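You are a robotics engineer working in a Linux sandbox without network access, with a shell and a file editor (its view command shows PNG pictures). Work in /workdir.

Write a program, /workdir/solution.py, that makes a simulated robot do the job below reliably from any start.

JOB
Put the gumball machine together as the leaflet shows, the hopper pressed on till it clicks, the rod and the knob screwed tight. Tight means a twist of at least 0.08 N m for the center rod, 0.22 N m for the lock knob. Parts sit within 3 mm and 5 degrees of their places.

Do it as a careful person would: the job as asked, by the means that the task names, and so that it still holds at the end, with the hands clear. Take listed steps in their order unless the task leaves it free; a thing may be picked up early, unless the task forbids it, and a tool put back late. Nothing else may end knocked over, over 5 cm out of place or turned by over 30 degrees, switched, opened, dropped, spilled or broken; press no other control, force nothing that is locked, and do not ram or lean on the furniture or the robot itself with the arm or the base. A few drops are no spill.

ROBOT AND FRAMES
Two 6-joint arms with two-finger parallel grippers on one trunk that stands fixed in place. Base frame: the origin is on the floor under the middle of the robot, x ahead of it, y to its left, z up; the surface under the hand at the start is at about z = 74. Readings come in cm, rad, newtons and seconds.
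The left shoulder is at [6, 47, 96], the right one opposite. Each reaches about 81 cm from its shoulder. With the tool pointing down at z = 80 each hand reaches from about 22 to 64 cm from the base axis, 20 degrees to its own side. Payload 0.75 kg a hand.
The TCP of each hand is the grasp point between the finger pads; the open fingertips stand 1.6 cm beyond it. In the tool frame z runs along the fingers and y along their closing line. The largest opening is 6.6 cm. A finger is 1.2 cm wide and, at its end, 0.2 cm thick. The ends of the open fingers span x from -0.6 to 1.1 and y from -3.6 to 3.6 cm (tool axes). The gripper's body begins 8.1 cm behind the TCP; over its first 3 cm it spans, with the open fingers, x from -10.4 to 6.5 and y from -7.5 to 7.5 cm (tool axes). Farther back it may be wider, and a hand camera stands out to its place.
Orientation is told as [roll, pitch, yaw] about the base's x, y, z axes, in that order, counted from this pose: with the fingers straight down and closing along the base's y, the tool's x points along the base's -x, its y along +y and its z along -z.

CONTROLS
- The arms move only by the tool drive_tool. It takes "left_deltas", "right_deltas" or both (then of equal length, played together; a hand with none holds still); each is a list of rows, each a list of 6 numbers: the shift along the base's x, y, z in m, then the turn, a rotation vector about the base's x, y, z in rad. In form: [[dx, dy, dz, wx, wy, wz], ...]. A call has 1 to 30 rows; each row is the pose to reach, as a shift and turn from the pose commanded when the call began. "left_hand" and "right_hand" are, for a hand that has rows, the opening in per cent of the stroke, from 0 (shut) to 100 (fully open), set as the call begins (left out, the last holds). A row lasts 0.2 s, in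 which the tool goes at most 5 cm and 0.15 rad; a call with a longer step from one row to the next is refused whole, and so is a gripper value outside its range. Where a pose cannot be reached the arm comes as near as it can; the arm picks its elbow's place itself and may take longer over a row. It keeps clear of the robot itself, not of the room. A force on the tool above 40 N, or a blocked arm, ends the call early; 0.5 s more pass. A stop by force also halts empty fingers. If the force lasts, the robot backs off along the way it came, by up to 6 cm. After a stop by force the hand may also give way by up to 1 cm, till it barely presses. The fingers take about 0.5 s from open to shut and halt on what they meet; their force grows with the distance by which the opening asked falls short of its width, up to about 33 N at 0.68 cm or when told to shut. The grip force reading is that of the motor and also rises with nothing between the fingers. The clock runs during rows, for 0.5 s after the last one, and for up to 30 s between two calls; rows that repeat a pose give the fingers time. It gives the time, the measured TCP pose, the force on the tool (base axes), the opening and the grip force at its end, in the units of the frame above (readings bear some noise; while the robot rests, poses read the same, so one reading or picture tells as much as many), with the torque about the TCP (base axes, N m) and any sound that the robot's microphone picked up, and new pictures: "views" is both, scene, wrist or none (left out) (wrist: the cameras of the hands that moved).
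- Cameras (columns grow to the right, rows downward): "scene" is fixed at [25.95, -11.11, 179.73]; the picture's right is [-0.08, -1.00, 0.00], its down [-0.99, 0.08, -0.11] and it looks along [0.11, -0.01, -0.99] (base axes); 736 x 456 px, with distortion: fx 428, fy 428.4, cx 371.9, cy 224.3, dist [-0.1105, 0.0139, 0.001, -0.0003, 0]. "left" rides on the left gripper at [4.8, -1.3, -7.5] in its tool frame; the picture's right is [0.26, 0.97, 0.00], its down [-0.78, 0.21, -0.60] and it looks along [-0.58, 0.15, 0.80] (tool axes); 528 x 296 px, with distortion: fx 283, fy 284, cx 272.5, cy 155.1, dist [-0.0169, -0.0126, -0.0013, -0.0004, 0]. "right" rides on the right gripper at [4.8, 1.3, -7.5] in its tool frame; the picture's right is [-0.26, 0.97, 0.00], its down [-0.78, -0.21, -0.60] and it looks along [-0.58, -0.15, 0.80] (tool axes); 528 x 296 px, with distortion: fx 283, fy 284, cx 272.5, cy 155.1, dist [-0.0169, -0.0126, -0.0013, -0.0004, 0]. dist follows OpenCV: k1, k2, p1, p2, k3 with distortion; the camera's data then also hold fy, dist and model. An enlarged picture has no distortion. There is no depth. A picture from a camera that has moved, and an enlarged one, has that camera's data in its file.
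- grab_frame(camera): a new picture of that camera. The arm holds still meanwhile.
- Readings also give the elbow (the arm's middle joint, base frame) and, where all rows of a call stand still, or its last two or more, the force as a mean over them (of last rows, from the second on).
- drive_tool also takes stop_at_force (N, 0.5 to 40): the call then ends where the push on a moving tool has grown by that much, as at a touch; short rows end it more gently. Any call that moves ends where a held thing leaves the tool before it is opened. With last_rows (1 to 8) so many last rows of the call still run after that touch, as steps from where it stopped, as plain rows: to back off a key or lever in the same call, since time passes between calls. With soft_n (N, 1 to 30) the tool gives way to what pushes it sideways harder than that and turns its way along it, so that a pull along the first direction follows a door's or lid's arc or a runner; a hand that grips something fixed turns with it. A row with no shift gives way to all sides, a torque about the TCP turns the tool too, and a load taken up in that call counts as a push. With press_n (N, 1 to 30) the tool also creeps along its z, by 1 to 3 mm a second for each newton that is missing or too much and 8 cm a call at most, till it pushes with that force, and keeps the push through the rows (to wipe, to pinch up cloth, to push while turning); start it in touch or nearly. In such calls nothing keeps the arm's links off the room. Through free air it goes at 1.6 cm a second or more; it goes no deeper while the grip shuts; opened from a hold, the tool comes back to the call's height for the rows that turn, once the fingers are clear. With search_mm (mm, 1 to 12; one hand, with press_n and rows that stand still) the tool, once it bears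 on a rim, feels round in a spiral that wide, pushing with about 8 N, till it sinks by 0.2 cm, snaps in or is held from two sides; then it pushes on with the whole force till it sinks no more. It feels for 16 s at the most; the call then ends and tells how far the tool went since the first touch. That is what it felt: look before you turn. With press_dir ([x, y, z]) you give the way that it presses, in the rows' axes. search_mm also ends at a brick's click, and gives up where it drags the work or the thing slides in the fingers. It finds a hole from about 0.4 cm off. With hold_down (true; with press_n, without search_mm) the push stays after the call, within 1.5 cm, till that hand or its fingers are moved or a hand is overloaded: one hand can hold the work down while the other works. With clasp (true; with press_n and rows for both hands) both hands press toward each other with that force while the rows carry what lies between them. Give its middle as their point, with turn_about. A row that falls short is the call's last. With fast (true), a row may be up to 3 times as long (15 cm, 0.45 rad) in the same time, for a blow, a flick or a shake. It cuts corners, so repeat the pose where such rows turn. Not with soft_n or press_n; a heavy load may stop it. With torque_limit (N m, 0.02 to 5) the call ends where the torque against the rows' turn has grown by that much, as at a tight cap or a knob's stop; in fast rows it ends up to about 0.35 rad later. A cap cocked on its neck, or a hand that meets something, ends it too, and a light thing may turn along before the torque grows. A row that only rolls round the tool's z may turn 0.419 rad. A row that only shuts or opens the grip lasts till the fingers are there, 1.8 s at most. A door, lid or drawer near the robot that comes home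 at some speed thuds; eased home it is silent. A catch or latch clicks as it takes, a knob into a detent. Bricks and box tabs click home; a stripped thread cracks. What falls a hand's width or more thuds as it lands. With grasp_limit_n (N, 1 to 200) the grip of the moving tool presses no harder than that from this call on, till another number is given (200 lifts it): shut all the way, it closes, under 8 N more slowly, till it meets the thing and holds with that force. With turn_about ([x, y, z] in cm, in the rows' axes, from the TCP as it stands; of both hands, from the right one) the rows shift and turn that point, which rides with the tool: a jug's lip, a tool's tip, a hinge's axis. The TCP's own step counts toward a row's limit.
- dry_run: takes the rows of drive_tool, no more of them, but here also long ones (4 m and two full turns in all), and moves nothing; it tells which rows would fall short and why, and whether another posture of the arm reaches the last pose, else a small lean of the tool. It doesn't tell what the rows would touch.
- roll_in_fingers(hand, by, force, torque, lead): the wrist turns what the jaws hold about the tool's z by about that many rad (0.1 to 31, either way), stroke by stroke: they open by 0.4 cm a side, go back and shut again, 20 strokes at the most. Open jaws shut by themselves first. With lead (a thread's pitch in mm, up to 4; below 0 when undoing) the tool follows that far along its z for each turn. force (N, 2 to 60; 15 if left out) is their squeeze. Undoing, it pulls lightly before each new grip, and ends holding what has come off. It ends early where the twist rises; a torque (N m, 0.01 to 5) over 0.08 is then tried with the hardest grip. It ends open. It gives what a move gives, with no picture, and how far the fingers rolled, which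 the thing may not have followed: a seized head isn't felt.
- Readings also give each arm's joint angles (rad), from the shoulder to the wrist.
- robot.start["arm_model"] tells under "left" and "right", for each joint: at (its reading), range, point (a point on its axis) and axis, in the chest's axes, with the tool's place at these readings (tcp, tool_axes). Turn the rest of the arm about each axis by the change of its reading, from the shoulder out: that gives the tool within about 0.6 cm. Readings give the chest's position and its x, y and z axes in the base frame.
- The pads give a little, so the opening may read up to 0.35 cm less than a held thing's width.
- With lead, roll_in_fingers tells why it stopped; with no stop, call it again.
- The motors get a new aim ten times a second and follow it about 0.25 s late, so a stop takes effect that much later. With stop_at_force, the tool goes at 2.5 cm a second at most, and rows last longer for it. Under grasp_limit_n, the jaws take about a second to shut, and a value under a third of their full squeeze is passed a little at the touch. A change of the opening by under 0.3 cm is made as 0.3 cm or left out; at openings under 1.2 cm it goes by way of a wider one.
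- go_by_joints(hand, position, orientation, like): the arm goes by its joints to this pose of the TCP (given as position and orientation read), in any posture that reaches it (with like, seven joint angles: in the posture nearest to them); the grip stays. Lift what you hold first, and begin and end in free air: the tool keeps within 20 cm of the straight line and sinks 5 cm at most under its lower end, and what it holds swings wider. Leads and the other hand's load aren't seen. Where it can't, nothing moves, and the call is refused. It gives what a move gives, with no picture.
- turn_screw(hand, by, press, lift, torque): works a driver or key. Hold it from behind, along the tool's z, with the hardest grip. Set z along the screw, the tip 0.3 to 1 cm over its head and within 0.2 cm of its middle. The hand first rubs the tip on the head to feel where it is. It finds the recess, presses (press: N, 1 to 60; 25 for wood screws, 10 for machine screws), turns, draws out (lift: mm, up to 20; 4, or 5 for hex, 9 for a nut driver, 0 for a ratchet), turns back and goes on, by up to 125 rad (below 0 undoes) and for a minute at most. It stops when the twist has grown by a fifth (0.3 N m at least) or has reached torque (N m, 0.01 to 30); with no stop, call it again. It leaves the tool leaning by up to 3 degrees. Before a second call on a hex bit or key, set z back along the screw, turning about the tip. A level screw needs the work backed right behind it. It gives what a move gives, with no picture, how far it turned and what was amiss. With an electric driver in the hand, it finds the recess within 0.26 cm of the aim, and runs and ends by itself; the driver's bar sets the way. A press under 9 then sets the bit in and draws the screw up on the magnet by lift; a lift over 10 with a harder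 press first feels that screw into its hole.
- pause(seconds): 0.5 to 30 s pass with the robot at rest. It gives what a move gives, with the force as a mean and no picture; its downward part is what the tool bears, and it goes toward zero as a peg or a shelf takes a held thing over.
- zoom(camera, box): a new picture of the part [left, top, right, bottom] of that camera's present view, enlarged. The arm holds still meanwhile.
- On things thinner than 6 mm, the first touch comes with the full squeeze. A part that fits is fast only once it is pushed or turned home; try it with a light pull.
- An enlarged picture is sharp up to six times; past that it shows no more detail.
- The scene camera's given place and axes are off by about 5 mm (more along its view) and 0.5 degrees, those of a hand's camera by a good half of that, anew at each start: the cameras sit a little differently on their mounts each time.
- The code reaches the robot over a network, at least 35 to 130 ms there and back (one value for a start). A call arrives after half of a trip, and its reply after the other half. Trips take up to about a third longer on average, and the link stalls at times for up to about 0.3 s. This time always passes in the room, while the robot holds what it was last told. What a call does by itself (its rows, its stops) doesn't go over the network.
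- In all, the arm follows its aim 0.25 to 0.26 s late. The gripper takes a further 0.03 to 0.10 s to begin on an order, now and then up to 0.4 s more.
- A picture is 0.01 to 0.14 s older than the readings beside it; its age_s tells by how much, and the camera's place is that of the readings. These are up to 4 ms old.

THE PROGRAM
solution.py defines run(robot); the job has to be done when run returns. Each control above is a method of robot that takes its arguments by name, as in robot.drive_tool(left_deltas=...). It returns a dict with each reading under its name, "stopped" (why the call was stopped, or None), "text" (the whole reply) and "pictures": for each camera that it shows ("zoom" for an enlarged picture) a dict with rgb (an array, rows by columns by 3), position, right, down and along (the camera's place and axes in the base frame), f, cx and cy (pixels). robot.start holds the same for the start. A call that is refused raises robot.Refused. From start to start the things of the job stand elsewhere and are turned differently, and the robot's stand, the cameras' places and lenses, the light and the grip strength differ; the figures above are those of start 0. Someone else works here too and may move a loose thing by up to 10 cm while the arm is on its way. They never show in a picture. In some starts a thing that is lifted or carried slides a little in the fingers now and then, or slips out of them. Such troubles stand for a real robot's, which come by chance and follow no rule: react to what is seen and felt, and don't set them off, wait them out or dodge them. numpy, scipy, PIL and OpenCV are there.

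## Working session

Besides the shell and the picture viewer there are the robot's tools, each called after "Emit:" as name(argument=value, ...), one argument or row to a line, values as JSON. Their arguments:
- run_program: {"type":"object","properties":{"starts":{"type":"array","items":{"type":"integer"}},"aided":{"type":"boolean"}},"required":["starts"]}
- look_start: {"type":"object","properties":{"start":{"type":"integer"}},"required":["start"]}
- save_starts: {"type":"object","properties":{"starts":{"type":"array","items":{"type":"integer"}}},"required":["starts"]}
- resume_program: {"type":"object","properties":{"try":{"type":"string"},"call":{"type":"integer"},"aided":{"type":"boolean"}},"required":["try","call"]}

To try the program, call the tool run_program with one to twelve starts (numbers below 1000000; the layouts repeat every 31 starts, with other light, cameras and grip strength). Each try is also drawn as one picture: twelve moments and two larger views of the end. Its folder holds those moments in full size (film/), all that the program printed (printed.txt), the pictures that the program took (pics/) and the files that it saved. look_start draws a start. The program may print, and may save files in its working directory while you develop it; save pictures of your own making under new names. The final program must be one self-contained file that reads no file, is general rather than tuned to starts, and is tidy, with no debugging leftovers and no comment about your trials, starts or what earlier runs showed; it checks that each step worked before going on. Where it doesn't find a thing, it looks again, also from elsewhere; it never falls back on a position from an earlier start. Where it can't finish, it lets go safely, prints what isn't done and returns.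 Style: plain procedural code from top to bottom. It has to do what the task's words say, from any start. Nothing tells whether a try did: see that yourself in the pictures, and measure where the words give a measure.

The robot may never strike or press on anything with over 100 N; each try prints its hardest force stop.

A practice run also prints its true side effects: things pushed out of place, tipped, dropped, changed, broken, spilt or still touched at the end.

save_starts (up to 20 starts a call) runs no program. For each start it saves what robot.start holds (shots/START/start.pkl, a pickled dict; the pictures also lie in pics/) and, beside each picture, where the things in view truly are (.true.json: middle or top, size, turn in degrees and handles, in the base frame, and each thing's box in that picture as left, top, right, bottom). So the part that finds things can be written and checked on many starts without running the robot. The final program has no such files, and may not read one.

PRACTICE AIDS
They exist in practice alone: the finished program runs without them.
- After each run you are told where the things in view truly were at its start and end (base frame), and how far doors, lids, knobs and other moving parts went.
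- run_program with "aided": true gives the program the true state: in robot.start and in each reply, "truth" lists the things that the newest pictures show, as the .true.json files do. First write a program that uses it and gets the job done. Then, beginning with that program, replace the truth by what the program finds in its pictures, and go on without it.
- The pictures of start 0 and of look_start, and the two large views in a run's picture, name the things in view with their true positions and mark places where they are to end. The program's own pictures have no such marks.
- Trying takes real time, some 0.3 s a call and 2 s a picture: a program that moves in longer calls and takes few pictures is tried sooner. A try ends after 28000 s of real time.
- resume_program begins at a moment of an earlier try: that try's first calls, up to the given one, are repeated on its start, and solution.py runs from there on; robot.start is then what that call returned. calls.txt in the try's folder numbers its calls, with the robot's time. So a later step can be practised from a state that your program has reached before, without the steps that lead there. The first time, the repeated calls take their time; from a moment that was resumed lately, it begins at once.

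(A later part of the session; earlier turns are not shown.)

```bash
cd /workdir; cat src/d_finding.py src/e_moving.py
```

```text
# ---------------------------------------------------------------- finding the parts on the table

CELL = 0.25
GRID = np.mgrid[16:80:CELL, -62:42:CELL, TABLE_Z:TABLE_Z + 1][..., 0].transpose(1, 2, 0)
# For each part: its material, the two heights and the two radii between which that shows, and after how many
# degrees of turn it looks the same.
SIGNS = {"lid": (RED, 0, 1, 0, 4.8, 0), "base": (RED, 0, 8, 0, 6.6, 360), "hopper": (RED, 0.5, 1.1, 0, 6.0, 90),
         "ring": (BLACK, 0, 1.2, 3.3, 4.4, 0), "plate": (BLUE, 0, 0.8, 1.2, 3.2, 120), "knob": (GOLD, 0, 1.7, 0, 1.3, 0),
         "globe": (GLASS, 3, 7, 3.8, 5.8, 0), "cup": (BLACK, 0, 3.8, 0, 2.7, 180), "stand": (BLACK, 0, 2.5, 1.2, 2.8, 90),
         "wheel": (WHITE, 0, 0.9, 0, 3.4, 60), "mechanism": (STEEL, 0, 4.5, 0, 2.3, 360), "rod": (STEEL, 0, 1.4, 0, 3.0, 60)}
# For each part that a fall may tip over: the point to hold it by then, and the turns with which it can come to rest.
TIPPINGS = {"cup": [(0, 0, 2.2), (np.pi / 2, 0, 0), (0, np.pi / 2, 0), (np.pi, 0, 0)],
            "mechanism": [(0, 0.96, 2.9), (0.8, 0, 0), (-np.pi / 2, 0, 0)], "rod": [(0, 0, 3.8), (np.pi / 2, 0, 0)],
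            "knob": [(0, 0, 0.8), (0, np.pi / 2, 0), (np.pi, 0, 0)]}
ROD_IN_STAND = pose([0, 0, 0.4])
# Places, yaws and leans from which the hands' cameras see all of the table between them.
LOOKOUTS = [("right", 32, -20, 0, 0.3), ("left", 32, 20, 0, 0.3), ("right", 26, -10, 0.6, 0.3),
            ("right", 32, -40, 0, 0.3), ("left", 32, 10, -1.6, 0), ("right", 26, -10, 1.6, 0)]


def sampled(view, layer, points, beyond=0):
    uv = pixels(view, points).astype(np.float32)
    return cv2.remap(layer, uv[..., 0], uv[..., 1], cv2.INTER_LINEAR, borderValue=beyond)


def cover(view, things):
    """Where these things show in a picture, with a small margin."""
    shown = render(view, [(dict(shape, colours=0 * shape["colours"]), place) for shape, place in things])["index"] > 0
    return cv2.dilate(shown.astype(np.float32), np.ones((5, 5), np.uint8))


def bare_table(world, view):
    """How much each pixel looks like the table's top."""
    shade, middle = np.log(view["image"] + 8), GRID[40:190, 90:330]
    table = np.median(sampled(view, shade, middle)[sampled(view, cover(view, robot_shapes(world, view)), middle, 1) == 0], axis=0)
    for allowed in (1.6, 1.0):
        off = shade - table
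        bright = off.mean(2)
        bare = (ramp(np.linalg.norm(off - bright[..., None], axis=2) / allowed, 0.07, 0.035)
                * ramp(bright / allowed, -0.35, -0.2) * ramp(bright / allowed, 0.18, 0.1)).astype(np.float32)
        weight = cv2.GaussianBlur(bare, (0, 0), 25)[..., None]
        table = (cv2.GaussianBlur(shade * bare[..., None], (0, 0), 25) + 0.05 * table) / (weight + 0.05)
    return bare


def rim_mean(view, layer, spots, low, high, inner, outer, beyond=0):
    """The mean of a layer along the outlines of upright drums of these radii that stand on each of the spots."""
    layer, total = cv2.GaussianBlur(layer.astype(np.float32), (0, 0), 1), 0
    radii = inner + (outer - inner) * (np.arange(40) + 0.5) / 40
    for radius, angle in zip(radii, 2.4 * np.arange(40)):
        way = np.array([np.cos(angle), np.sin(angle), 0])
        height = np.where((spots - view["pose"][:3, 3]) @ way > 0, high, low)
        total += radius * sampled(view, layer, spots + radius * way + height[..., None] * UP, beyond)
    return total / radii.sum()


def likely_spots(world, view, bare, name, missing):
    """Places where the table shows a patch of a part's size and colour that no other part explains, with their scores."""
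    material, low, high, inner, outer, _ = SIGNS[name]
    looks = view["looks"][material] if material in (RED, BLUE, GOLD) else 1 - view["looks"][[RED, BLUE]].max(0)
    if material in (BLACK, WHITE, GLASS):
        dark = ramp(view["image"].mean(2) / np.average(view["image"].mean(2), weights=bare + 1e-6), 0.75, 0.55)
        looks = looks * (dark if material == BLACK else 1 - 0.7 * dark)
    if material == GLASS:
        cool = np.log(view["image"][..., 2] + 8) - np.log(view["image"][..., 0] + 8)
        cool -= cv2.GaussianBlur(cool * bare, (0, 0), 40) / cv2.GaussianBlur(bare + 1e-4, (0, 0), 40)
        bare = ramp(cool, 0.065, 0.025)
    others, hidden, spots = cover(view, parts(world, missing)), cover(view, robot_shapes(world, view)), GRID[::2, ::2]
    patch = looks * (1 - bare) * (1 - others) * (1 - hidden)
    score = (rim_mean(view, patch, spots, low, high, inner, outer)
             - rim_mean(view, patch + 0.4 * hidden, spots, low, high, outer + 0.6, outer + 1.8, 0.4))
    score *= (0.3 + rim_mean(view, np.maximum(bare, others), spots, low, high, outer + 1, outer + 3)) * (spots[..., 0] < world["back"])
    for thing in obstacles(world, missing):
        score[sideways_gap(thing, spots) < 0.4 * outer] = 0
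    if name in world["local"]:
        score *= 1 - 0.6 * ramp(np.linalg.norm((spots - placed(world, name)[:3, 3])[..., :2], axis=2), 12, 25)
    best = []
    while score.max() > 0.12 and len(best) < 5:
        best.append((score.max(), spots.reshape(-1, 3)[score.argmax()]))
        score[np.linalg.norm(spots - best[-1][1], axis=2) < 0.6 * outer + 2.5] = 0
    return best


def resting(name, tipping):
    """The pose of a part that lies tipped over on the table, with the point to hold it by over the origin."""
    rot = turn(tipping)
    return pose(-(rot @ TIPPINGS[name][0]) * [1, 1, 0] - UP * (MESHES[name]["points"] @ rot[2]).min(), rot)


def try_spot(view, name, spot, others, riders, any_way_up):
    """The merit of the best fit of a part near a spot, and its pose there on the table. The riders go along with it."""
    fits, rests = [(0.0, pose())], [(pose(), SIGNS[name][5])]
    if any_way_up and name in TIPPINGS:
        rests += [(resting(name, tipping), 360) for tipping in TIPPINGS[name][1:]]
    for rest, period in rests:
        doubt = np.diag(np.square([0.7, 0.7, 0.2, 0.005, 0.005, 0.15 if period else 0.001]))
        for yaw in np.radians(range(0, max(period, 1), 30)):
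            place = pose(spot, yaw=yaw) @ rest
            fit = fit_pose(view, MESHES[name], place, doubt, others + [(shape, place @ local) for shape, local in riders])
            if fit:
                level = twist(fit["step"], apply(place, MESHES[name]["middle"])) @ pose(spot, yaw=yaw)
                fits.append((fit["merit"] - 0.1 * tipped(rest), pose(level[:3, 3] * [1, 1, 0], yaw=yaw_of(level)) @ rest))
    print("   tried", name, spot, np.round([fit[0] for fit in fits[1:]], 2))  # DBG
    return max(fits, key=lambda fit: fit[0])


def try_stand(view, spot, others):
    """The stand shows little of itself, so it is told by the rod that stands in it."""
    merit, place = try_spot(view, "rod", apply(ROD_IN_STAND, spot), others, [(MESHES["stand"], inverse(ROD_IN_STAND))], False)
    return merit, try_spot(view, "stand", place[:3, 3] + UP * TABLE_Z, others, [(MESHES["rod"], ROD_IN_STAND)], False)[1]


def search(world, camera, names):
    """Searches all that a camera sees for these parts. Gives the names of those that it didn't find."""
    if not names:
        return []
    view, missing = overview(world, camera), list(names)
    for name in SIGNS:
        if camera in HANDS and name in world["local"] and name not in (*names, *world["astray"]):
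            observe(world, view, name, SURE_MERIT[name])
    view["pose"] = placed(world, eye_of(camera))
    bare = bare_table(world, view)
    for name in names:
        best, size, known = (0.0,), SIGNS[name][4] + 2, name in world["local"]
        aboard = machine(world)[1:] * (name == "base")
        riders = [(MESHES[other], inverse(placed(world, name)) @ placed(world, other)) for other in aboard]
        for score, spot in likely_spots(world, view, bare, name, missing + aboard):
            if 0.75 * score > best[0]:
                close = snap(world, camera, spot + corners(size + 3 * (name == "rod"), 0, BODIES["rod" if name == "stand" else name][3]))
                others = in_the_way(world, close, missing + aboard, MESHES[name], pose(spot))
                merit, place = try_stand(close, spot, others) if name == "stand" else try_spot(close, name, spot, others, riders, known)
                print("   CAND", camera, name, round(score, 2), round(merit, 2), place[:2, 3], name in TRUTH and length(place[:2, 3] - TRUTH[name]["centre"][:2]) < 2)  # DBG
                if merit > SURE_MERIT[name] and score * merit > best[0]:
                    best = (score * merit, place, close)
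        if best[0]:
            set_frame(world, name, "table", best[1], [0.1, 0.1, 0, 0, 0, 0.03])
            fit = measure(world, best[2], name)
            if fit:
                loosen(world, name, [10, 10, 0, 0, 0, 0.1])
                learn(world, fit["rates"], fit["told"], fit["pull"])
                missing.remove(name)
    return missing


def overview(world, camera):
    return snap(world, camera, None if camera in HANDS else np.mgrid[21:75:2j, -56:36:2j, TABLE_Z:TABLE_Z + 1].reshape(3, -1).T)


def rod_in_stand(world):
    """Looks from near by whether the rod stands or leans in its stand."""
    last_place = world["local"]["rod"]
    stand_rod(world, yaw_of(last_place), [0.25, 0.25, 0.03, 0.08, 0.08, 0.15])
    travel(world, "right", view_pose(world, "right", "rod", 0.4), width=FULL_OPENING)
    there = look_at(world, "right", "rod", 3.0) and look_at(world, "right", "rod", share=1.0)
    park(world, "right")
    if not there:
        world["local"]["rod"] = last_place
    return there


def stand_rod(world, yaw, spread):
    set_frame(world, "rod", "stand", ROD_IN_STAND @ pose(yaw=yaw - yaw_of(world["local"]["stand"])), spread)
    hang(world, "rod", "table")


def find(world, names):
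    """Looks for parts from above and then, as long as any is missing, with the hands' cameras from several sides."""
    for hand in HANDS:
        park(world, hand)
    if "rod" in names and rod_in_stand(world):
        names = [name for name in names if name != "rod"]
    missing = search(world, "scene", names) if world["mishaps"] < 2 else names
    for hand, x, y, yaw, lean in LOOKOUTS:
        if missing:
            travel(world, hand, pose([x, y, 108], turn([0, 0, yaw]) @ turn([0, lean, 0]) @ DOWN), width=FULL_OPENING)
            missing = search(world, hand, missing)
            park(world, hand)
    if missing and search(world, "scene", missing):
        raise Trouble("not found: " + ", ".join(missing))


def survey(world):
    """Finds all parts, and ties what the camera above sees to what the right hand sees."""
    find(world, [name for name in SIGNS if name != "rod"])
    stand_rod(world, wrap(yaw_of(world["local"]["stand"]), np.pi / 2), [0.1, 0.1, 0, 0.01, 0.01, 0.05])
    view = overview(world, "scene")
    bare = bare_table(world, view)
    mark_out(world, sampled(view, bare, GRID) > 0.5)
    for hand in HANDS:
        calibrate(world, hand)
    travel(world, "right", view_pose(world, "right", "base", 0.4))
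    look_at(world, "right", "base", 3.0)
    look_at(world, "right", "base")
    mark_out(world, sampled(dict(view, pose=placed(world, "scene")), bare, GRID) > 0.5)


def mark_out(world, bare):
    """Takes for the place to work in what lies between the parts, and the bare table within the box round them."""
    points = np.vstack([footprint(name, placed(world, name)) for name in BODIES])
    sides = ConvexHull(points[:, :2]).equations
    between = (GRID[..., :2] @ sides[:, :2].T + sides[:, 2]).max(-1) < 0
    boxed = ((GRID > points.min(0)) & (GRID < points.max(0)))[..., :2].all(-1)
    world["area"] = CELL * cv2.distanceTransform((between | boxed & bare).astype(np.uint8), cv2.DIST_L2, 5)
    world["back"] = max(points[:, 0].max() + 1.5, placed(world, "stand")[0, 3] + 10)


def has_gone(world, view, name):
    """Tells whether the camera above has a clear view of a part's place and doesn't see the part there."""
    loosen(world, name, [0.05, 0.05, 0, 0, 0, 0.005])
    if convincing(measure(world, view, name), SURE_MERIT[name]):
        return False
    fit = measure(world, snap(world, "scene", outline(world, name, 2)), name)
    return fit is not None and not convincing(fit, SURE_MERIT[name])


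def review(world):
    """Checks from above that the loose parts still are where they were, and finds those that aren't."""
    for hand in HANDS:
        park(world, hand)
    view = overview(world, "scene")
    for name in ["base"] + loose(world):
        if name not in ("rod", *world["astray"]) and has_gone(world, view, name):
            world["astray"].add(name)
    lost = [name for name in SIGNS if name in world["astray"]]
    if lost:
        print("   lost", lost)  # DBG
        search(world, "scene", [name for name in lost if world["parent"][name] != "table"])
        find(world, [name for name in lost if world["parent"][name] == "table"])
        world["astray"].clear()
        world["back"] = max([world["back"]] + [outline(world, name)[:, 0].max() + 1.5 for name in lost])


# ---------------------------------------------------------------- moving

SPAN = 59.7
FULL_OPENING = 6.6
SLACK = np.array([0.0035, 0.014, 0.008, 0.0045, 0.0045, 0.0045])
BACK_OFF = np.array([0.015, 0.05, 0.03, 0.03, 0.03, 0.03])
BODIES = {"base": (5.0, 5.0, 0.3, 9.0), "cup": (2.5, 2.4, 0, 3.8), "mechanism": (2.8, 1.9, 0, 4.5), "hopper": (5.2, 5.2, 0, 5.0),
          "wheel": (0, 0, 3.4, 2.5), "plate": (0, 0, 3.4, 1.6), "rod": (0, 0, 0.8, 11.0), "globe": (0, 0, 6.0, 9.6),
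          "ring": (0, 0, 4.4, 1.2), "lid": (0, 0, 4.85, 3.1), "knob": (0, 0, 1.4, 2.1), "stand": (2.6, 2.6, 0, 2.5)}
PLINTH = (6.4, 6.4, 0, 1.1)
TOLLS = dict.fromkeys(BODIES, 5.0) | {"rod": 20.0, "globe": 8.0, "hopper": 7.0}
HAND_POINTS = np.vstack([np.mgrid[-3:3:3j, -7.5:7.5:7j, -12:-8.1:2j].reshape(3, -1).T,
                         np.mgrid[3:6.8:2j, -3.5:3.5:3j, -11:-7.3:2j].reshape(3, -1).T,
                         np.mgrid[-10.4:-5:3j, -4:4:4j, -11:-8.1:2j].reshape(3, -1).T,
                         np.mgrid[-14:-11:2j, -4:4:4j, -16:-11:2j].reshape(3, -1).T,
                         np.mgrid[-4:4:3j, -4:4:3j, -26:-14:4j].reshape(3, -1).T])


class Trouble(Exception):
    pass


def hand_points(width):
    fingers = [(x, side * (width / 2 + y), z) for side in (1, -1) for z, x0, x1, thick in
               ((1.5, -0.15, 0.85, 0.2), (0, -0.7, 1.2, 0.85), (-1.6, -1.3, 1.5, 1.55), (-3.3, -1.9, 1.8, 2.3), (-5.3, -2.7, 3.2, 2.9))
               for x in (x0, x1) for y in (0, thick)]
    return np.vstack([HAND_POINTS, fingers])


def arm_points(hand, tool, points):
    """These points of the tool, and points on the underside of the forearm, when the tool has this pose."""
    joints, wrist = joints_for(hand, tool), SHOULDER[hand] + wrist_of(hand, tool)
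    axes = turn([0, 0, joints[0]])
    elbow = SHOULDER[hand] + axes @ turn([0, joints[1], 0]) @ LINKS[1]
    line = np.linspace(wrist, elbow, 8) - 4.5 * UP
    return np.vstack([apply(tool, points), line + 3.5 * axes[:, 1], line, line - 3.5 * axes[:, 1]])


def obstacles(world, without=(), fixed=()):
    """The things that stand in the room, each as its pose, the rounded box about it and the cost of moving it away."""
    names = [name for name in BODIES if name in world["local"] and name not in without and world["parent"][name] not in HANDS]
    movable = set(loose(world)) - {*fixed, *world["stuck"]}
    return ([(*body_of(name, placed(world, name)), TOLLS[name] if name in movable else np.inf) for name in names]
            + [(placed(world, "base"), PLINTH, np.inf) for name in names if name == "base"])


def tipped(place):
    return tilt_of(place) > 0.5


def top_of(name, place):
    return apply(place, MESHES[name]["points"])[:, 2].max()


def body_of(name, place):
    """A part's pose and the rounded box about it. For a part that lies tipped over that is an upright drum."""
    if tipped(place):
        return pose([*apply(place, MESHES[name]["middle"])[:2], TABLE_Z]), (0, 0, MESHES[name]["radius"], top_of(name, place) - TABLE_Z)
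    return place, BODIES[name]


def loose(world):
    return [name for name in SEATS if world["parent"][name] == "table"]


def machine(world):
    return ["base"] + [name for name in SEATS if world["parent"][name] in MESHES]


def sideways_gap(thing, points):
    place, (x, y, radius, _) = thing[:2]
    local = np.abs((points[..., :2] - place[:2, 3]) @ turn([0, 0, yaw_of(place)])[:2, :2]) - [x, y]
    return np.linalg.norm(np.maximum(local, 0), axis=-1) + np.minimum(local.max(-1), 0) - radius


def gap_to(thing, points):
    return np.maximum(sideways_gap(thing, points), points[..., 2] - thing[0][2, 3] - thing[1][3]).min(-1)


def clearance(world, things, points):
    """The least distance from these points to the things and to what leans behind the parts."""
    return min([(world["back"] + 0.3 * (points[:, 2] - TABLE_Z) - points[:, 0]).min()] + [gap_to(thing, points) for thing in things])


def in_reach(hand, tool, span=SPAN):
    """Tells whether the joints allow this pose, and whether the hand stays clear of the robot's own stand in it."""
    joints, axis = joints_for(hand, tool), tool[:3, 3] - np.outer([0, 8, 14], tool[:3, 2])
    return (22 < length(wrist_of(hand, tool)) < span and joints[1] < 1.215 + 0.03 * (span - SPAN) and abs(joints[3]) < 1.2
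            and 0.2 < joints[4] < 2.1 and abs(joints[5]) < 2.6 and ((axis[:, 0] > [21, 25.6, 22.5]) | (axis[:, 2] > [87, 93, 88])).all())


def heading(hand, point):
    return float(np.arctan2(point[1] - SHOULDER[hand][1], point[0] - SHOULDER[hand][0]))


def raised(t, height):
    return pose(UP * height) @ t


def joints_to(world, hand, goal):
    """The joint readings at which the tool truly is at the goal; a goal that is too far is drawn in."""
    goal = goal @ inverse(world["local"][hand])
    wrist = wrist_of(hand, goal)
    too_far = max(1 - np.sqrt(max((SPAN + 0.3) ** 2 - wrist[2] ** 2, 1)) / length(wrist[:2]), 0)
    return joints_for(hand, pose(-too_far * wrist * [1, 1, 0]) @ goal) - world["offsets"][hand]


def percent(width):
    return float(np.clip(100 * width / FULL_OPENING, 0, 100))


def fine_path(hand, aims, scale):
    """These joint aims, without the first, and with more put in where a step would be too long for one row."""
    path = []
    for before, after in zip(aims, aims[1:]):
        step = difference(forward(hand, after)[0], forward(hand, before)[0])
        path += list(np.linspace(before, after, 2 + int(max(length(step[:3]) / 4.5, length(step[3:]) / 0.135) / scale))[1:])
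    return path


def drive(world, hand, aims, width=None, **options):
    """Plays a list of joint aims as rows, passing over those that the arm can't quite reach."""
    if width is not None:
        options[hand + "_hand"] = percent(width)
    for _ in range(14):
        aims, start = fine_path(hand, [world["aim"][hand]] + aims, 3 if options.get("fast") else 1), forward(hand, world["aim"][hand])[0]
        rows = [(difference(forward(hand, aim)[0], start) * [0.01, 0.01, 0.01, 1, 1, 1]).tolist() for aim in aims[:22]]
        reply = call(world, "drive_tool", **{hand + "_deltas": rows}, **options)
        short = re.search(r"out of reach.*?row (\d+)", reply["text"])
        done = int(short[1]) if short else len(rows)
        world["aim"][hand], aims = aims[done - 1], aims[done:]
        if short or reply["stopped"]:
            world["aim"][hand] = joints_for(hand, world["read"][hand]) + world["bias"][hand]
            fix_aim(world, hand)
        check_grip(world, hand, reply)
        if reply["stopped"] or not aims:
            return dict(reply, short=bool(short))
    raise Trouble(f"the {hand} hand can't reach where it should")


def check_grip(world, hand, reply):
    name = world["held"].get(hand)
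    if name and ("left the tool" in str(reply["stopped"]) or opening(world, hand) < 0.5 * world["width"]):
        del world["held"][hand]
        over_seat = length((placed(world, name) - placed(world, "base"))[:2, 3]) < 6 and SEATS[name][0] in machine(world)
        hang(world, name, SEATS[name][0] if over_seat else "table")
        raise astray(world, name, "slipped out of the fingers")


def astray(world, name, how):
    """Notes that a part has to be looked for, and gives the trouble to raise."""
    world["astray"].add(name)
    return Trouble(f"the {name} {how}")


def fix_aim(world, hand):
    """Has the robot command exactly the pose that this program takes for the commanded one, if it can."""
    aim = forward(hand, world["aim"][hand])[0]
    with suppress(world["robot"].Refused):
        call(world, "go_by_joints", hand=hand, position=aim[:3, 3].tolist(),
             orientation=Rotation.from_matrix(aim[:3, :3] @ DOWN).as_euler("xyz").tolist())


def glide(world, hand, goals, pace=3.5, free=True, **options):
    """Goes along straight lines through the goals.

    Each joint is led by the slack that its friction makes. A stretched arm is given time to lift its load.
    """
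    joints, here, aims = joints_for(hand, world["read"][hand]), placed(world, hand), []
    for goal in goals:
        step, first, last = difference(goal, here), joints_to(world, hand, here), joints_to(world, hand, goal)
        lifting = (first[1] - last[1]) / 0.025 * (hand in world["held"]) * ramp(first[1], 0.5, 0.9)
        count = 1 + int(max(length(step[:3]) / pace, np.abs(last - first).max() / 0.12, length(step[3:]) / 0.12, lifting))
        shares = np.arange(1, count + 1) / count
        if goal is goals[-1]:
            shares = np.r_[shares[:-1], 1 - np.array([0.45, 0.15, 0, 0]) / count]
        for share in shares:
            rot = forward(hand, first + share * (last - first) + world["offsets"][hand])[0] @ world["local"][hand]
            after = joints_to(world, hand, pose(here[:3, 3] + share * step[:3], rot[:3, :3]))
            world["way"][hand] = np.where(np.abs(after - joints) > 0.002, np.sign(after - joints), world["way"][hand])
            joints = after
            aims.append(joints + world["bias"][hand] + SLACK * world["way"][hand])
        here = goal
    reply = drive(world, hand, aims, **options)
    if reply["stopped"]:
        raise Trouble(f"the {hand} hand was stopped on its way")
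    if free and not reply["short"]:
        world["bias"][hand] = world["bias"][hand] + 0.8 * (joints - joints_for(hand, world["read"][hand]))


def settle(world, hand, goal, point, tolerance, tries=8, scale=1.0):
    """Brings a point of the tool close to where the goal has it, coming each time from above and from the same side."""
    for attempt in range(tries):
        joints = joints_to(world, hand, goal)
        way = np.where(joints_to(world, hand, raised(goal, -1)) - joints > 1e-3, 1.0, -1.0)
        way[[0, 3, 5]] = -1
        rest = joints + world["bias"][hand] + SLACK * way
        world["way"][hand] = way
        if drive(world, hand, [rest - way * BACK_OFF * scale * share for share in (1, 1, 1, 0.6, 0.3, 0.1, 0, 0)])["short"]:
            break
        world["bias"][hand] = world["bias"][hand] + (0.9 if attempt == 0 else 0.5) * (joints - joints_for(hand, world["read"][hand]))
        miss = apply(placed(world, hand), point) - apply(goal, point)
        if max(length(miss[:2]) / tolerance, abs(miss[2]) / max(2 * tolerance, 0.12)) < max(1, (attempt - 1) / 2):
            break


def carried_points(world, hand):
    """Points of a hand and of what it holds, in the tool's frame."""
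    points = hand_points(opening(world, hand))
    if hand in world["held"]:
        points = np.vstack([points, apply(inverse(placed(world, hand)), outline(world, world["held"][hand]))])
    return points


def travel(world, hand, goal, **options):
    """Goes up, over everything that stands on the way, and down to the goal."""
    if OUTWARD[hand] * heading(hand, placed(world, hand)[:3, 3]) > 0.65:
        glide(world, hand, [side_pose(hand)], pace=4.2)
    here, points, things = placed(world, hand), carried_points(world, hand), obstacles(world)
    first, last = joints_to(world, hand, here), joints_to(world, hand, goal)
    height = min(here[2, 3], goal[2, 3])
    for share in np.linspace(0, 1, 25):
        level = pose((here[:3, 3] + share * (goal[:3, 3] - here[:3, 3])) * [1, 1, 0], forward(hand, first + share * (last - first))[0][:3, :3])
        while height < 112:
            spots = arm_points(hand, raised(level, height), points)
            if min([spots[:, 2].min() - TABLE_Z] + [gap_to(thing, spots) for thing in things]) > 2.2:
                break
            height += 0.5
    goals = [raised(end, height - end[2, 3]) for end in (here, goal) if end[2, 3] < height - 0.3]
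    if here[2, 3] >= height - 0.3 and goals and length(difference(goal, here)[:2]) < 0.5:
        goals = []
    glide(world, hand, goals + [goal], **options)


def side_pose(hand, swing=0.43):
    return pose(SHOULDER[hand], yaw=OUTWARD[hand] * swing) @ pose([26.4, 0, 10], DOWN)


def park(world, hand):
    """Takes a hand to the side, with the arm swung to where it hides least of the work from the camera above."""
    lens, here = world["lens"]["scene"], placed(world, hand)
    view = dict(lens, pose=camera_pose(lens), centre=np.array([lens["cx"], lens["cy"]]))
    hidden = lambda swing: sampled(view, cover(view, arm_shapes(hand, side_pose(hand, swing))), GRID[30:190, 40:360]).mean()
    swing = min((0.43, 0.75, 1.05, 1.35, -0.5), key=lambda swing: hidden(swing) + 0.02 * abs(swing - 0.43))
    goals = [side_pose(hand, step) for step in (0.43, 0.9) if step < swing] + [side_pose(hand, swing)]
    if length(difference(goals[-1], here)[:3]) > 4:
        glide(world, hand, [raised(here, max(104 - here[2, 3], 0))] + goals, pace=4.2)
        fix_aim(world, hand)


def set_fingers(world, hand, width, rows=4, **options):
    return drive(world, hand, [world["aim"][hand]] * rows, width, **options)


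def calibrate(world, hand):
    """Finds how the hand's camera sits, from the fingers in its own pictures."""
    for width in (FULL_OPENING, 3.0):
        set_fingers(world, hand, width)
        tips = [(x, y * (width / 2 + 2), z) for x, z in ((-1.5, 2), (2, -1)) for y in (1, -1)]
        observe(world, snap(world, hand, apply(placed(world, hand), tips)), hand)
    set_fingers(world, hand, FULL_OPENING)


def view_pose(world, hand, name, yaw):
    """A free pose from which the hand's camera has a part in view, with the hand turned as near to this yaw as it can."""
    middle, things, points = apply(placed(world, name), MESHES[name]["middle"]), obstacles(world), hand_points(FULL_OPENING)
    nearest = 13 + 1.3 * MESHES[name]["radius"]
    towards = heading(hand, middle)
    yaws = towards + np.linspace(-2.4, 2.4, 17)
    choices = [(abs(wrap(way - yaw)) + 3 * lean + extra / 6, way, lean, nearest + extra)
               for way in np.r_[yaw, yaws] for lean in (0, 0.15, 0.3, 0.45) for extra in (0, 3, 6, 10, 15)]
    for _, way, lean, distance in sorted(choices):
        rot = turn([0, 0, way]) @ turn([0, -lean, 0]) @ DOWN
        tool = pose(middle - rot @ (world["mount"][hand][:3, 3] + distance * np.array([-0.47, -0.1 * world["mount"][hand][1, 3], 0.87])), rot)
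        if in_reach(hand, tool, SPAN - 1) and clearance(world, things, arm_points(hand, tool, points)) > 2.5:
            return tool
    raise Trouble(f"there is no place from which to look at the {name}")
```

```bash
cd /workdir; cat src/f_handling.py src/f_planning.py
```

```text
# ---------------------------------------------------------------- picking up and putting down

# For each part: the height of the fingertips, the width between them, and for a part that is taken by its wall
# the wall's distance from the middle.
GRIPS = {"base": (6.2, 0.58, 4.91), "cup": (2.3, 4.8, 0), "mechanism": (3.3, 2.27, 0), "hopper": (1.8, 0.96, 0),
         "wheel": (1.2, 2.14, 0), "plate": (0.6, 3.4, 0), "rod": (4.6, 1.39, 0), "globe": (8.95, 0.3, 3.77),
         "ring": (0.35, 1.08, 3.86), "lid": (2.0, 3.17, 0), "knob": (0.35, 2.72, 0)}
LENGTHS = {"cup": 5.0, "mechanism": 5.5}
GRIP_STEPS = {"base": 4, "cup": 4, "mechanism": 4, "rod": 6}
TIP = np.array([0.1, 0, 1.5])


def grips(name):
    """The poses, in a part's frame, in which a tool can hold it."""
    height, _, wall = GRIPS[name]
    count = GRIP_STEPS.get(name, 24)
    for lean in (0, 0.17, 0.33, 0.48, 0.62, 0.75, 0.82, 0.89):
        for yaw in np.arange(count) * 2 * np.pi / count:
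            for side in ((0, 2.35, -2.35) if name == "cup" else (wall, -wall) if wall else (0,)):
                spot = turn([0, 0, yaw]) @ [0.8 * lean, side, height + 0.6 * lean]
                rot = turn([0, 0, yaw]) @ turn([0, -lean, 0]) @ DOWN
                if name == "mechanism":
                    spot[1] = 0.96 if lengthwise(rot) else 0.39
                if name != "base" or spot[1] > -1:
                    yield pose(spot - rot @ TIP, rot)


def low_grips(name, place):
    """The poses, in a part's frame, in which a tool can hold it when it lies tipped over at this place."""
    way, count = (place[:, 0], GRIP_STEPS.get(name, 8)) if place[2, 2] < -0.9 else (place[:, 2], 2)
    for yaw in np.arctan2(way[1], way[0]) + np.arange(count) * 2 * np.pi / count:
        for lean in (-0.64, -0.48, -0.32, -0.16, 0, 0.17, 0.33, 0.48, 0.65, 0.82):
            rot = turn([0, 0, yaw]) @ turn([0, -lean, 0]) @ DOWN
            spot = apply(place, TIPPINGS[name][0]) + 0.6 * rot[:, 2]
            yield inverse(place) @ pose(np.maximum(spot, [-np.inf, -np.inf, TABLE_Z + 0.55]) - rot @ TIP, rot)


def rest_with(name, grip, place):
    """How a grip can set down a part that it takes from this place: upright, turned onto its side, or as it lay."""
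    if stands_up(grip):
        return pose()
    return resting(name, turn_vector(turn(-np.pi / 2 * turns_over(grip, place) * (place @ grip)[:3, 1]) @ place[:3, :3]))


def eased(tool):
    """The tool, turned back a little about its tips if the hand would come too near the table."""
    lacking = TABLE_Z + 1.7 - apply(tool, HAND_POINTS)[:, 2].min()
    return tool @ twist(np.array([0, 0, 0, 0, np.clip(lacking / 10, 0, 0.17) * (tool[2, 0] < 0), 0]), TIP)


def turns_over(grip, place):
    return place[2, 2] < -0.9 and (place @ grip)[2, 0] > 0.55


def stands_up(grip):
    return grip[2, 2] < -0.58 and grip[2, 0] < 0.72


def lengthwise(grip):
    return abs(grip[0, 1]) > 0.7


def grip_width(name, grip):
    if name == "cup" and abs(inverse(grip)[1, 3]) > 1:
        return 0.21
    return LENGTHS[name] if name in LENGTHS and lengthwise(grip) else GRIPS[name][1]


def open_width(name, grip):
    return min(grip_width(name, grip) + (3.2 if name == "rod" else 2.1), FULL_OPENING)


def look_at(world, hand, name, extra=1.0, share=0.85):
    """Tells whether a hand's camera sees a part with this share of the merit that leaves no doubt."""
    return observe(world, snap(world, hand, outline(world, name, extra)), name, share * SURE_MERIT[name])


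def expect(world, hand, name, extra=1.0, share=0.85):
    if not look_at(world, hand, name, extra, share):
        raise astray(world, name, "isn't where it was")


def square_up_cup(world, hand):
    """The cup is only a little longer than wide. Tells from near by which way it lies, and whether that is as thought."""
    view, thought = snap(world, hand, outline(world, "cup", 0.5)), world["local"]["cup"]
    merits = []
    for local in (thought, thought @ pose(yaw=np.pi / 2)):
        set_frame(world, "cup", world["parent"]["cup"], local, [0.2, 0.2, 0.03, 0.003, 0.003, 0.03])
        fit = measure(world, view, "cup")
        merits.append(fit["merit"] if fit else 0)
    print("   cup merits", merits)  # DBG
    if merits[0] + 0.02 > merits[1]:
        world["local"]["cup"] = thought
    return merits[0] + 0.02 > merits[1]


def grasp(world, name, hand, grip):
    """Looks at a part on the way down to it, and shuts the fingers on it with this grip."""
    width, lying = grip_width(name, grip), tipped(placed(world, name))
    over = lambda height: pose(height * (UP if lying else placed(world, name)[:3, 2])) @ placed(world, name) @ grip
    above = top_of(name, placed(world, name)) - apply(over(0), TIP)[2] + 1.7
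    park(world, HANDS[hand == "left"])
    yaw = yaw_of(over(0) @ pose(rot=DOWN)) + (0, 0, 0.7, -0.7)[world["mishaps"] % 4]
    travel(world, hand, view_pose(world, hand, name, yaw), width=FULL_OPENING, grasp_limit_n=200)
    loosen(world, name, [0.3, 0.3, 0, 0.02 * lying, 0.02 * lying, 0.03])
    expect(world, hand, name, extra=3.0)
    expect(world, hand, name, share=1.0)
    if name == "cup" and not lying and not square_up_cup(world, hand):
        raise Trouble("the cup lies the other way round")
    travel(world, hand, over(above))
    expect(world, hand, name)
    set_fingers(world, hand, open_width(name, grip), 2)
    settle(world, hand, over(above), TIP, 0.25, 2)
    glide(world, hand, [over(0.3)], pace=1.0)
    expect(world, hand, name, share=0.7)
    settle(world, hand, over(0), TIP, 0.08, 8, 0.7)
    print("   pick miss", (difference(placed(world, hand), placed(world, name) @ grip) * [10, 10, 10, 57, 57, 57]).round(1))  # DBG
    set_fingers(world, hand, 0, 6, grasp_limit_n=200)
    print("   width", name, opening(world, hand))  # DBG
    if not max(width - 0.45, 0.5 * width) < opening(world, hand) < width + 0.35:
        raise astray(world, name, "didn't come between the fingers")


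def pick(world, name, hand, grip):
    """Takes a part with this grip, lifts it a little and looks how it sits in the fingers."""
    grasp(world, name, hand, grip)
    if name in loose(world):
        world["taken from"] = placed(world, name)
    take_along(world, hand, name, grip)
    goal = raised(placed(world, hand), 4)
    glide(world, hand, [goal], pace=1.5)
    if placed(world, hand)[2, 3] < goal[2, 3] - 1.3:
        glide(world, hand, [goal])
    if not observe_held(world, hand, snap(world, hand, outline(world, name, 1.5))):
        raise Trouble(f"the {name} doesn't show in the fingers")


def observe_held(world, hand, view):
    """Learns from a hand's own picture how it holds its part. That has slid if it fits clearly better somewhere else."""
    name, doubt = world["held"][hand], world["doubt"].copy()
    near = measure(world, view, name)
    loosen_grip(world, hand, 4)
    far = measure(world, view, name)
    if not (near and far and far["count"] > max(60, 0.8 * near["count"])
            and far["merit"] > near["merit"] * (near["surprise"] < 40) + (0.1 if name == "globe" else 0.07)):
        world["doubt"] = doubt
    else: print("   SLID", name, view["camera"], round(near["merit"], 2), round(far["merit"], 2), (far["step"] * [10, 10, 10, 57, 57, 57]).round(1))  # DBG
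    return observe(world, view, name)


def take_along(world, hand, name, grip):
    """Hangs a part on the hand whose fingers have just shut on it and drawn it to their middle."""
    local = inverse(placed(world, hand)) @ placed(world, name)
    local[1, 3] -= apply(local @ grip, TIP)[1]
    set_frame(world, name, hand, local, np.zeros(6))
    world["held"][hand], world["width"] = name, opening(world, hand)
    loosen_grip(world, hand, 1.5)


def loosen_grip(world, hand, scale):
    """Allows for the held part having slid or swung between the fingers."""
    name = world["held"][hand]
    local, carry = world["local"][name], np.eye(6)
    carry[:3, 3:] = np.cross(np.eye(3), local[:3, 3] - TIP).T
    spread = scale * np.array([0.13, 0.06, 0.13, 0.06 if GRIPS[name][2] else 0.025, 0.05, 0.04])
    spread[3:] *= 0.25 if name == "knob" else 1
    spread[2] *= 2.5 if name == "rod" else 1
    change = np.kron(np.eye(2), local[:3, :3].T) @ carry * spread
    world["doubt"][SLOT[name], SLOT[name]] += change @ change.T


def let_go(world, hand, parent, spread):
    name = world["held"].pop(hand)
    hang(world, name, parent)
    loosen(world, name, spread)
    set_fingers(world, hand, opening(world, hand) + 1.1, 4)


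def tool_for(world, hand, place):
    """The tool's pose that has the held part at this place."""
    return place @ inverse(world["local"][world["held"][hand]])


def put_down(world, hand, place):
    name = world["held"][hand]
    travel(world, hand, tool_for(world, hand, raised(place, 3)), grasp_limit_n=200)
    loosen_grip(world, hand, 0.5)
    observe_held(world, hand, snap(world, hand, outline(world, name, 1.5)))
    tool = eased(tool_for(world, hand, place))
    settle(world, hand, raised(tool, 0.3), TIP, 0.3, 2)
    glide(world, hand, [raised(tool, -0.25)], pace=0.3, free=False)
    let_go(world, hand, "table", np.zeros(6))
    step = difference(placed(world, name), place)
    place = inverse(placed(world, "table")) @ twist(step * [1, 1, 0, 0, 0, 1], place[:3, 3]) @ place
    set_frame(world, name, "table", place, [0.3, 0.3, 0, 0, 0, 0.06])
    draw_back(world, hand, name)


def draw_back(world, hand, name):
    """Takes a hand straight up until its fingertips are over a part."""
    rise = top_of(name, placed(world, name)) + 2 - apply(placed(world, hand), TIP)[2]
    if rise > 1:
        glide(world, hand, [raised(placed(world, hand), rise)], pace=1.2)


# ---------------------------------------------------------------- making room and bringing things within reach

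WORK_REACH = 51.5
MARGIN = 0.6
HAND_OVER = np.array([30.0, 0.0, TABLE_Z])
SPOTS = GRID[::5, ::5].reshape(-1, 3)
NO_LANE = np.zeros((0, 3))


def footprint(name, place, extra=0.0):
    """Points all over the ground that a part covers at this place."""
    place, (x, y, radius, _) = (place, PLINTH) if name == "base" else body_of(name, place)
    angles = (np.arange(24) + 0.5) * np.pi / 12
    ways = np.column_stack([np.cos(angles), np.sin(angles), np.zeros(24)])
    rim = np.clip(ways * 1.6, -1, 1) * [x, y, 0] + ways * (radius + extra)
    return apply(place, np.vstack([rim, 0.65 * rim[::2], 0.3 * rim[::4]]))


def inside_area(world, points):
    cells = np.clip(np.round((points - GRID[0, 0])[..., :2] / CELL).astype(int), 0, np.array(GRID.shape[:2]) - 1)
    return world["area"][cells[..., 0], cells[..., 1]]


def from_shoulder(points, hand="right"):
    return np.linalg.norm(points[..., :2] - SHOULDER[hand][:2], axis=-1)


def room_for(name, hand, grip, place):
    """The points that an arm takes up when it grips a part at this place."""
    return arm_points(hand, place @ grip, hand_points(open_width(name, grip)))


def hindrance(world, things, points, margin=0.0):
    """What it costs to have these points clear: for the things that must be moved first, and for coming near others."""
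    gaps = np.array([clearance(world, [], points)] + [gap_to(thing, points) for thing in things]) - margin
    tolls = np.array([np.inf] + [thing[2] for thing in things])
    return tolls[gaps < 0.6].sum() + 0.5 * (3 - gaps[gaps >= 0.6].min(initial=3))


def grip_cost(world, things, name, hand, grip, place, margin=0.0):
    tool = place @ grip
    if not in_reach(hand, tool, SPAN - margin) or apply(tool, HAND_POINTS)[:, 2].min() < TABLE_Z + 1.6:
        return np.inf
    return (hindrance(world, things, room_for(name, hand, grip, place), margin) + 3 * tilt_of(tool @ pose(rot=DOWN))
            + 0.2 * abs(joints_for(hand, tool)[5]) + 0.15 * max(length(wrist_of(hand, tool)) - 56, 0))


def grip_choices(world, things, name, place, margin=0.0):
    """The ways to take a part at this place, best first, as (cost, hand, tool pose in the part's frame)."""
    choices = [(grip_cost(world, things, name, hand, grip, place, margin), hand, grip)
               for grip in (low_grips(name, place) if tipped(place) else grips(name)) for hand in HANDS]
    return sorted([choice for choice in choices if choice[0] < np.inf], key=lambda choice: choice[0])


def around(world, name, fixed=()):
    """What the hand has to keep clear of when it goes for a part."""
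    return obstacles(world, machine(world) if name in machine(world) else [name], fixed)


def grown_machine(world, name):
    """The room that the machine takes up by the time a part is due, at the site that is meant for it."""
    site = pose(world["shift"]) @ placed(world, "base")
    bodies = [BODIES["base"]] + [(5.2, 5.2, 0, 13.5)] * (name not in LOWER_PARTS) + [(0, 0, 6.0, ROD_TOP)] * (name in UPPER_PARTS)
    return [(site, body, np.inf) for body in bodies]


def plan_fitting(world, name, choices):
    """The cost of the best of these grips with which the right hand can fit a part, that grip, and the part's seat."""
    _, spot, count, _ = SEATS[name]
    site, best = grown_machine(world, name)[0][0], (np.inf, None, None)
    top = ROD_TOP + 1 if name in UPPER_PARTS else spot[2] + 5
    for cost, hand, grip in choices:
        upright, across = grip[2, 2] < -0.999, name not in LENGTHS or grip_width(name, grip) in (LENGTHS["cup"], GRIPS["mechanism"][1])
        if hand == "right" and across and stands_up(grip) and (upright or name not in ("cup", "mechanism", "globe")) and cost < best[0]:
            for yaw in np.arange(count) * 2 * np.pi / count:
                tool = raised(site @ pose(spot, yaw=yaw) @ grip, top - spot[2])
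                total = (cost + 0.4 * abs(wrap(yaw_of(tool @ pose(rot=DOWN)) - 0.4)) + 0.1 * max(length(wrist_of(hand, tool)) - 57, 0))
                if total < best[0] and in_reach(hand, tool, SPAN + 1.5):
                    best = (total, grip, pose(spot, yaw=yaw))
    return best


def effort(world, name, place, passes):
    """Roughly what it will cost to fit a part from this place, given the cost of having each hand pass it on."""
    choices = grip_choices(world, obstacles(world, machine(world) + [name]) + grown_machine(world, name), name, place, MARGIN)
    onward = [cost + passes[hand] for cost, hand, grip in choices if stands_up(grip) or turns_over(grip, place)]
    return min([plan_fitting(world, name, choices)[0]] + onward)


def plan_place(world, name, choices, lane, fixed):
    """The cost, hand, grip and place for setting a part down off the lane, where it is handy for fitting."""
    things, size = obstacles(world, [name], fixed) + grown_machine(world, "cup"), BODIES[name][1] + BODIES[name][2]
    low = lane[lane[:, 2] < TABLE_Z + BODIES[name][3] + 1]
    spots = SPOTS[inside_area(world, SPOTS) > min(size, 4.5) - 0.7]
    spots = spots[np.linalg.norm(spots[:, None, :2] - low[:, :2], axis=2).min(1, initial=99) > 1.2 * size + 1.2]
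    later = 3 * ramp(from_shoulder(spots), 55, 62) + 6 * ramp(from_shoulder(spots), 66, 74) * (not len(lane)) + 1.5 * ramp(np.linalg.norm(spots - things[-1][0][:3, 3], axis=1), 19, 11)
    if name not in LOWER_PARTS:
        later += ramp(np.linalg.norm(spots - HAND_OVER, axis=1), 14, 6)
    guesses = later + sum(np.where(sideways_gap(thing, spots) < size + 1.2, thing[2], 0) for thing in things)
    plans, kinds, now = [], [], placed(world, name)
    for cost, hand, grip in choices:
        kinds.append((hand, round(grip[2, 0], 2), grip_width(name, grip)))
        rest = rest_with(name, grip, now)
        release = inverse(raised(rest, TABLE_Z)) @ eased(raised(rest @ grip, TABLE_Z))
        for swing in (0, 0.5, -0.5, 1.2, -1.2)[:(kinds.count(kinds[-1]) == 1) * (5 if tipped(now) else 3)]:
            ahead = pose(yaw=swing - yaw_of(rest @ grip @ pose(rot=DOWN))) @ rest
            able = [in_reach(hand, pose([SHOULDER[hand][0] + far, SHOULDER[hand][1], TABLE_Z]) @ ahead @ release) for far in range(130)]
            reach = np.array(able)[from_shoulder(spots, hand).astype(int)]
            for k in [k for k in np.argsort(guesses) if reach[k] and guesses[k] < np.inf][:120:3]:
                place = pose(spots[k], yaw=heading(hand, spots[k])) @ ahead
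                there = grip_cost(world, things, name, hand, release, place) + hindrance(world, things, footprint(name, place, 0.6))
                plans.append((cost + there + later[k] + 15 * tilt_of(rest), hand, grip, place))
    best, judged = (np.inf, None, None, None), []
    passes = {"left": 6, "right": 4} if len(lane) or fixed else {"left": 40, "right": 30 if "right" in [kind[0] for kind in kinds] else 4}
    for plan in sorted(plans, key=lambda plan: plan[0]):
        if plan[0] < best[0] and len(judged) < (100 if tipped(now) else 25) and all(length(((plan[3] - other) * [0, 0, 5, 1])) > 2 for other in judged):
            judged.append(plan[3])
            best = min(best, (plan[0] + effort(world, name, plan[3], passes), *plan[1:]), key=lambda plan: plan[0])
    return best


def make_room(world, points, lane, fixed):
    """Moves one loose part out of the room that these points take up. Tells whether any was in the way."""
    for name in loose(world):
        if name not in fixed and gap_to(body_of(name, placed(world, name)), points) < 0.6:
            relay(world, name, np.vstack([points, lane]), fixed)
            return True
    return False


def relay(world, name, lane=NO_LANE, fixed=()):
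    """Moves a part to a handier place off the lane, after those that are in the way of that, or notes that it is stuck."""
    for _ in range(6):
        choices = grip_choices(world, around(world, name, fixed), name, placed(world, name))
        cost, hand, grip, place = plan_place(world, name, choices, lane, fixed)
        if cost == np.inf:
            break
        print("   relay", name, round(cost, 1), hand, place[:2, 3], round(np.degrees(tilt_of(grip @ pose(rot=DOWN)))))  # DBG
        room = [room_for(name, hand, grip, end) for end in (placed(world, name), place)] + [footprint(name, place, 0.6)]
        if not make_room(world, np.vstack(room), lane, (*fixed, name)):
            pick(world, name, hand, grip)
            put_down(world, hand, raised(place, placed(world, "table")[2, 3] - TABLE_Z))
            review(world)
            world["stuck"].clear()
            return
    print("   stuck", name)  # DBG
    world["stuck"].add(name)


def fetch(world, name):
    """Gets a part into the right hand, with a grip that suits its seat."""
    for _ in range(6):
        choices = grip_choices(world, around(world, name), name, placed(world, name))
        cost, grip, world["seats"][name] = plan_fitting(world, name, choices)
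        if grip is None or cost > choices[0][0] + 7 and name not in world["stuck"]:
            relay(world, name)
        elif not make_room(world, room_for(name, "right", grip, placed(world, name)), NO_LANE, (name,)):
            print("   fetch", name, round(cost, 1), round(np.degrees(tilt_of(grip @ pose(rot=DOWN)))))  # DBG
            pick(world, name, "right", grip)
            return
    world["stuck"].clear()
    raise astray(world, name, "can't be brought within reach")


def plan_site(world):
    """The shift of the base after which the right hand can work upright over it and all parts can be reached."""
    base = placed(world, "base")
    sites = SPOTS[from_shoulder(SPOTS) < WORK_REACH - 0.7]
    shifts = sites[inside_area(world, sites[:, None] + 0.8 * footprint("base", base * ([1, 1, 1, 0]))).min(1) > 0] - base[:3, 3]
    if from_shoulder(base[:3, 3]) < WORK_REACH:
        shifts = np.vstack([np.zeros(3), shifts[np.linalg.norm(shifts, axis=1) > 2]])
    sites, lengths = base[:3, 3] + shifts, np.linalg.norm(shifts, axis=1)
    costs = (2 * (lengths > 0) + 0.1 * lengths + 0.2 * np.abs(from_shoulder(sites) - 48)
             + 8 * ramp(np.linalg.norm(sites - HAND_OVER, axis=1), 17, 8))
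    for name in loose(world) + ["stand"]:
        place = placed(world, name)
        way = footprint(name, place) - np.linspace(0.1, 1, 10)[:, None, None, None] * shifts[:, None]
        gaps = gap_to((base, PLINTH), way).min(0)
        toll = 100 if name in ("stand", "rod", *world["stuck"]) else TOLLS[name]
        costs += np.where((gaps < 1.2) & (lengths > 0), toll, 0) + 0.5 * ramp(gaps, 4, 1)
        if name != "stand":
            choices = [choice for margin in (MARGIN, 0) for choice in
                       grip_choices(world, obstacles(world, ["base", name]), name, place, margin)][:40]
            body = (5.2, 5.2, 0, 9.0 if name in LOWER_PARTS else 13.5)
            now = grip_choices(world, around(world, name), name, place)
            least = np.full(len(shifts), now[0][0] + 8 if now and name != "rod" else 50.0)
            for cost, hand, grip in choices:
                gaps = gap_to((base, body), room_for(name, hand, grip, place) - shifts[:, None])
                tight = 5 * (not in_reach(hand, place @ grip, SPAN - MARGIN)) + 5 * ramp(gaps, 2, 1)
                least = np.where(gaps > 1, np.minimum(least, cost + tight + 4 * (hand == "left")), least)
            costs += least
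    return shifts[costs.argmin()]


def plan_slide(world, shift):
    """The hand and the grip that can slide the base farthest along this shift, and the places on the way."""
    base, things, best = placed(world, "base"), around(world, "base"), (np.inf,)
    for _, hand, grip in grip_choices(world, things, "base", base):
        way = [pose(share * shift) @ base for share in np.linspace(0, 1, 11)]
        costs = np.maximum.accumulate([grip_cost(world, things, "base", hand, grip, place) for place in way])
        for tenths in range(1, 11):
            best = min(best, (costs[tenths] - 0.7 * tenths, hand, grip, way[:tenths + 1]), key=lambda plan: plan[0])
    if best[0] == np.inf:
        raise Trouble("no hand can slide the base")
    return best[1:]


def slide_base(world, hand, grip, shift):
    grasp(world, "base", hand, grip)
    start = placed(world, hand)
    goal = pose(shift) @ start
    glide(world, hand, [goal], pace=1.0, free=False)
    glide(world, hand, [pose(difference(goal, placed(world, hand))[:3] * [1, 1, 0]) @ goal], pace=0.7, free=False)
    glide(world, hand, [placed(world, hand)], free=False)
    set_fingers(world, hand, open_width("base", grip))
    world["local"]["base"] = pose(difference(placed(world, hand), start)[:3] * [1, 1, 0]) @ world["local"]["base"]
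    glide(world, hand, [raised(placed(world, hand), 6)], pace=1.5)
    find(world, ["base"])


def bring_base(world):
    """Slides the base, which is too heavy to lift, to the site for the work."""
    for _ in range(12):
        world["shift"] = shift = plan_site(world)
        if not shift.any():
            return
        lane = np.vstack([footprint("base", pose(share * shift) @ placed(world, "base"), 0.6) for share in np.linspace(0.1, 1, 10)])
        if not (make_room(world, lane, NO_LANE, ("rod",)) or keep_in_reach(world, (5.2, 5.2, 0, 9.0), lane)):
            hand, grip, way = plan_slide(world, shift)
            if not make_room(world, np.vstack([room_for("base", hand, grip, place) for place in way]), lane, ()):
                print("   slide", hand, shift, len(way), round(np.degrees(tilt_of(grip @ pose(rot=DOWN)))))  # DBG
                slide_base(world, hand, grip, (way[-1] - way[0])[:3, 3])
    raise Trouble("the base can't be brought within reach")


def keep_in_reach(world, body, lane=NO_LANE):
    """Moves one part that the machine would put out of reach if it had this size. Tells whether there was any."""
    for name in loose(world):
        things = obstacles(world, machine(world) + [name]) + [(grown_machine(world, name)[0][0], body, np.inf)]
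        if (name not in LOWER_PARTS or body[3] <= 9) and name not in ("rod", *world["stuck"]):
            if not grip_choices(world, things, name, placed(world, name), MARGIN):
                relay(world, name, lane)
                return True
    return False


def prepare(world, name):
    """Sees to it that the machine, grown by this part, will leave the later ones within reach."""
    if name == "cup":
        bring_base(world)
    for _ in range(6 * (name in ("hopper", "rod"))):
        if not keep_in_reach(world, (5.2, 5.2, 0, 13.5) if name == "hopper" else (0, 0, 6.0, ROD_TOP)):
            break
```

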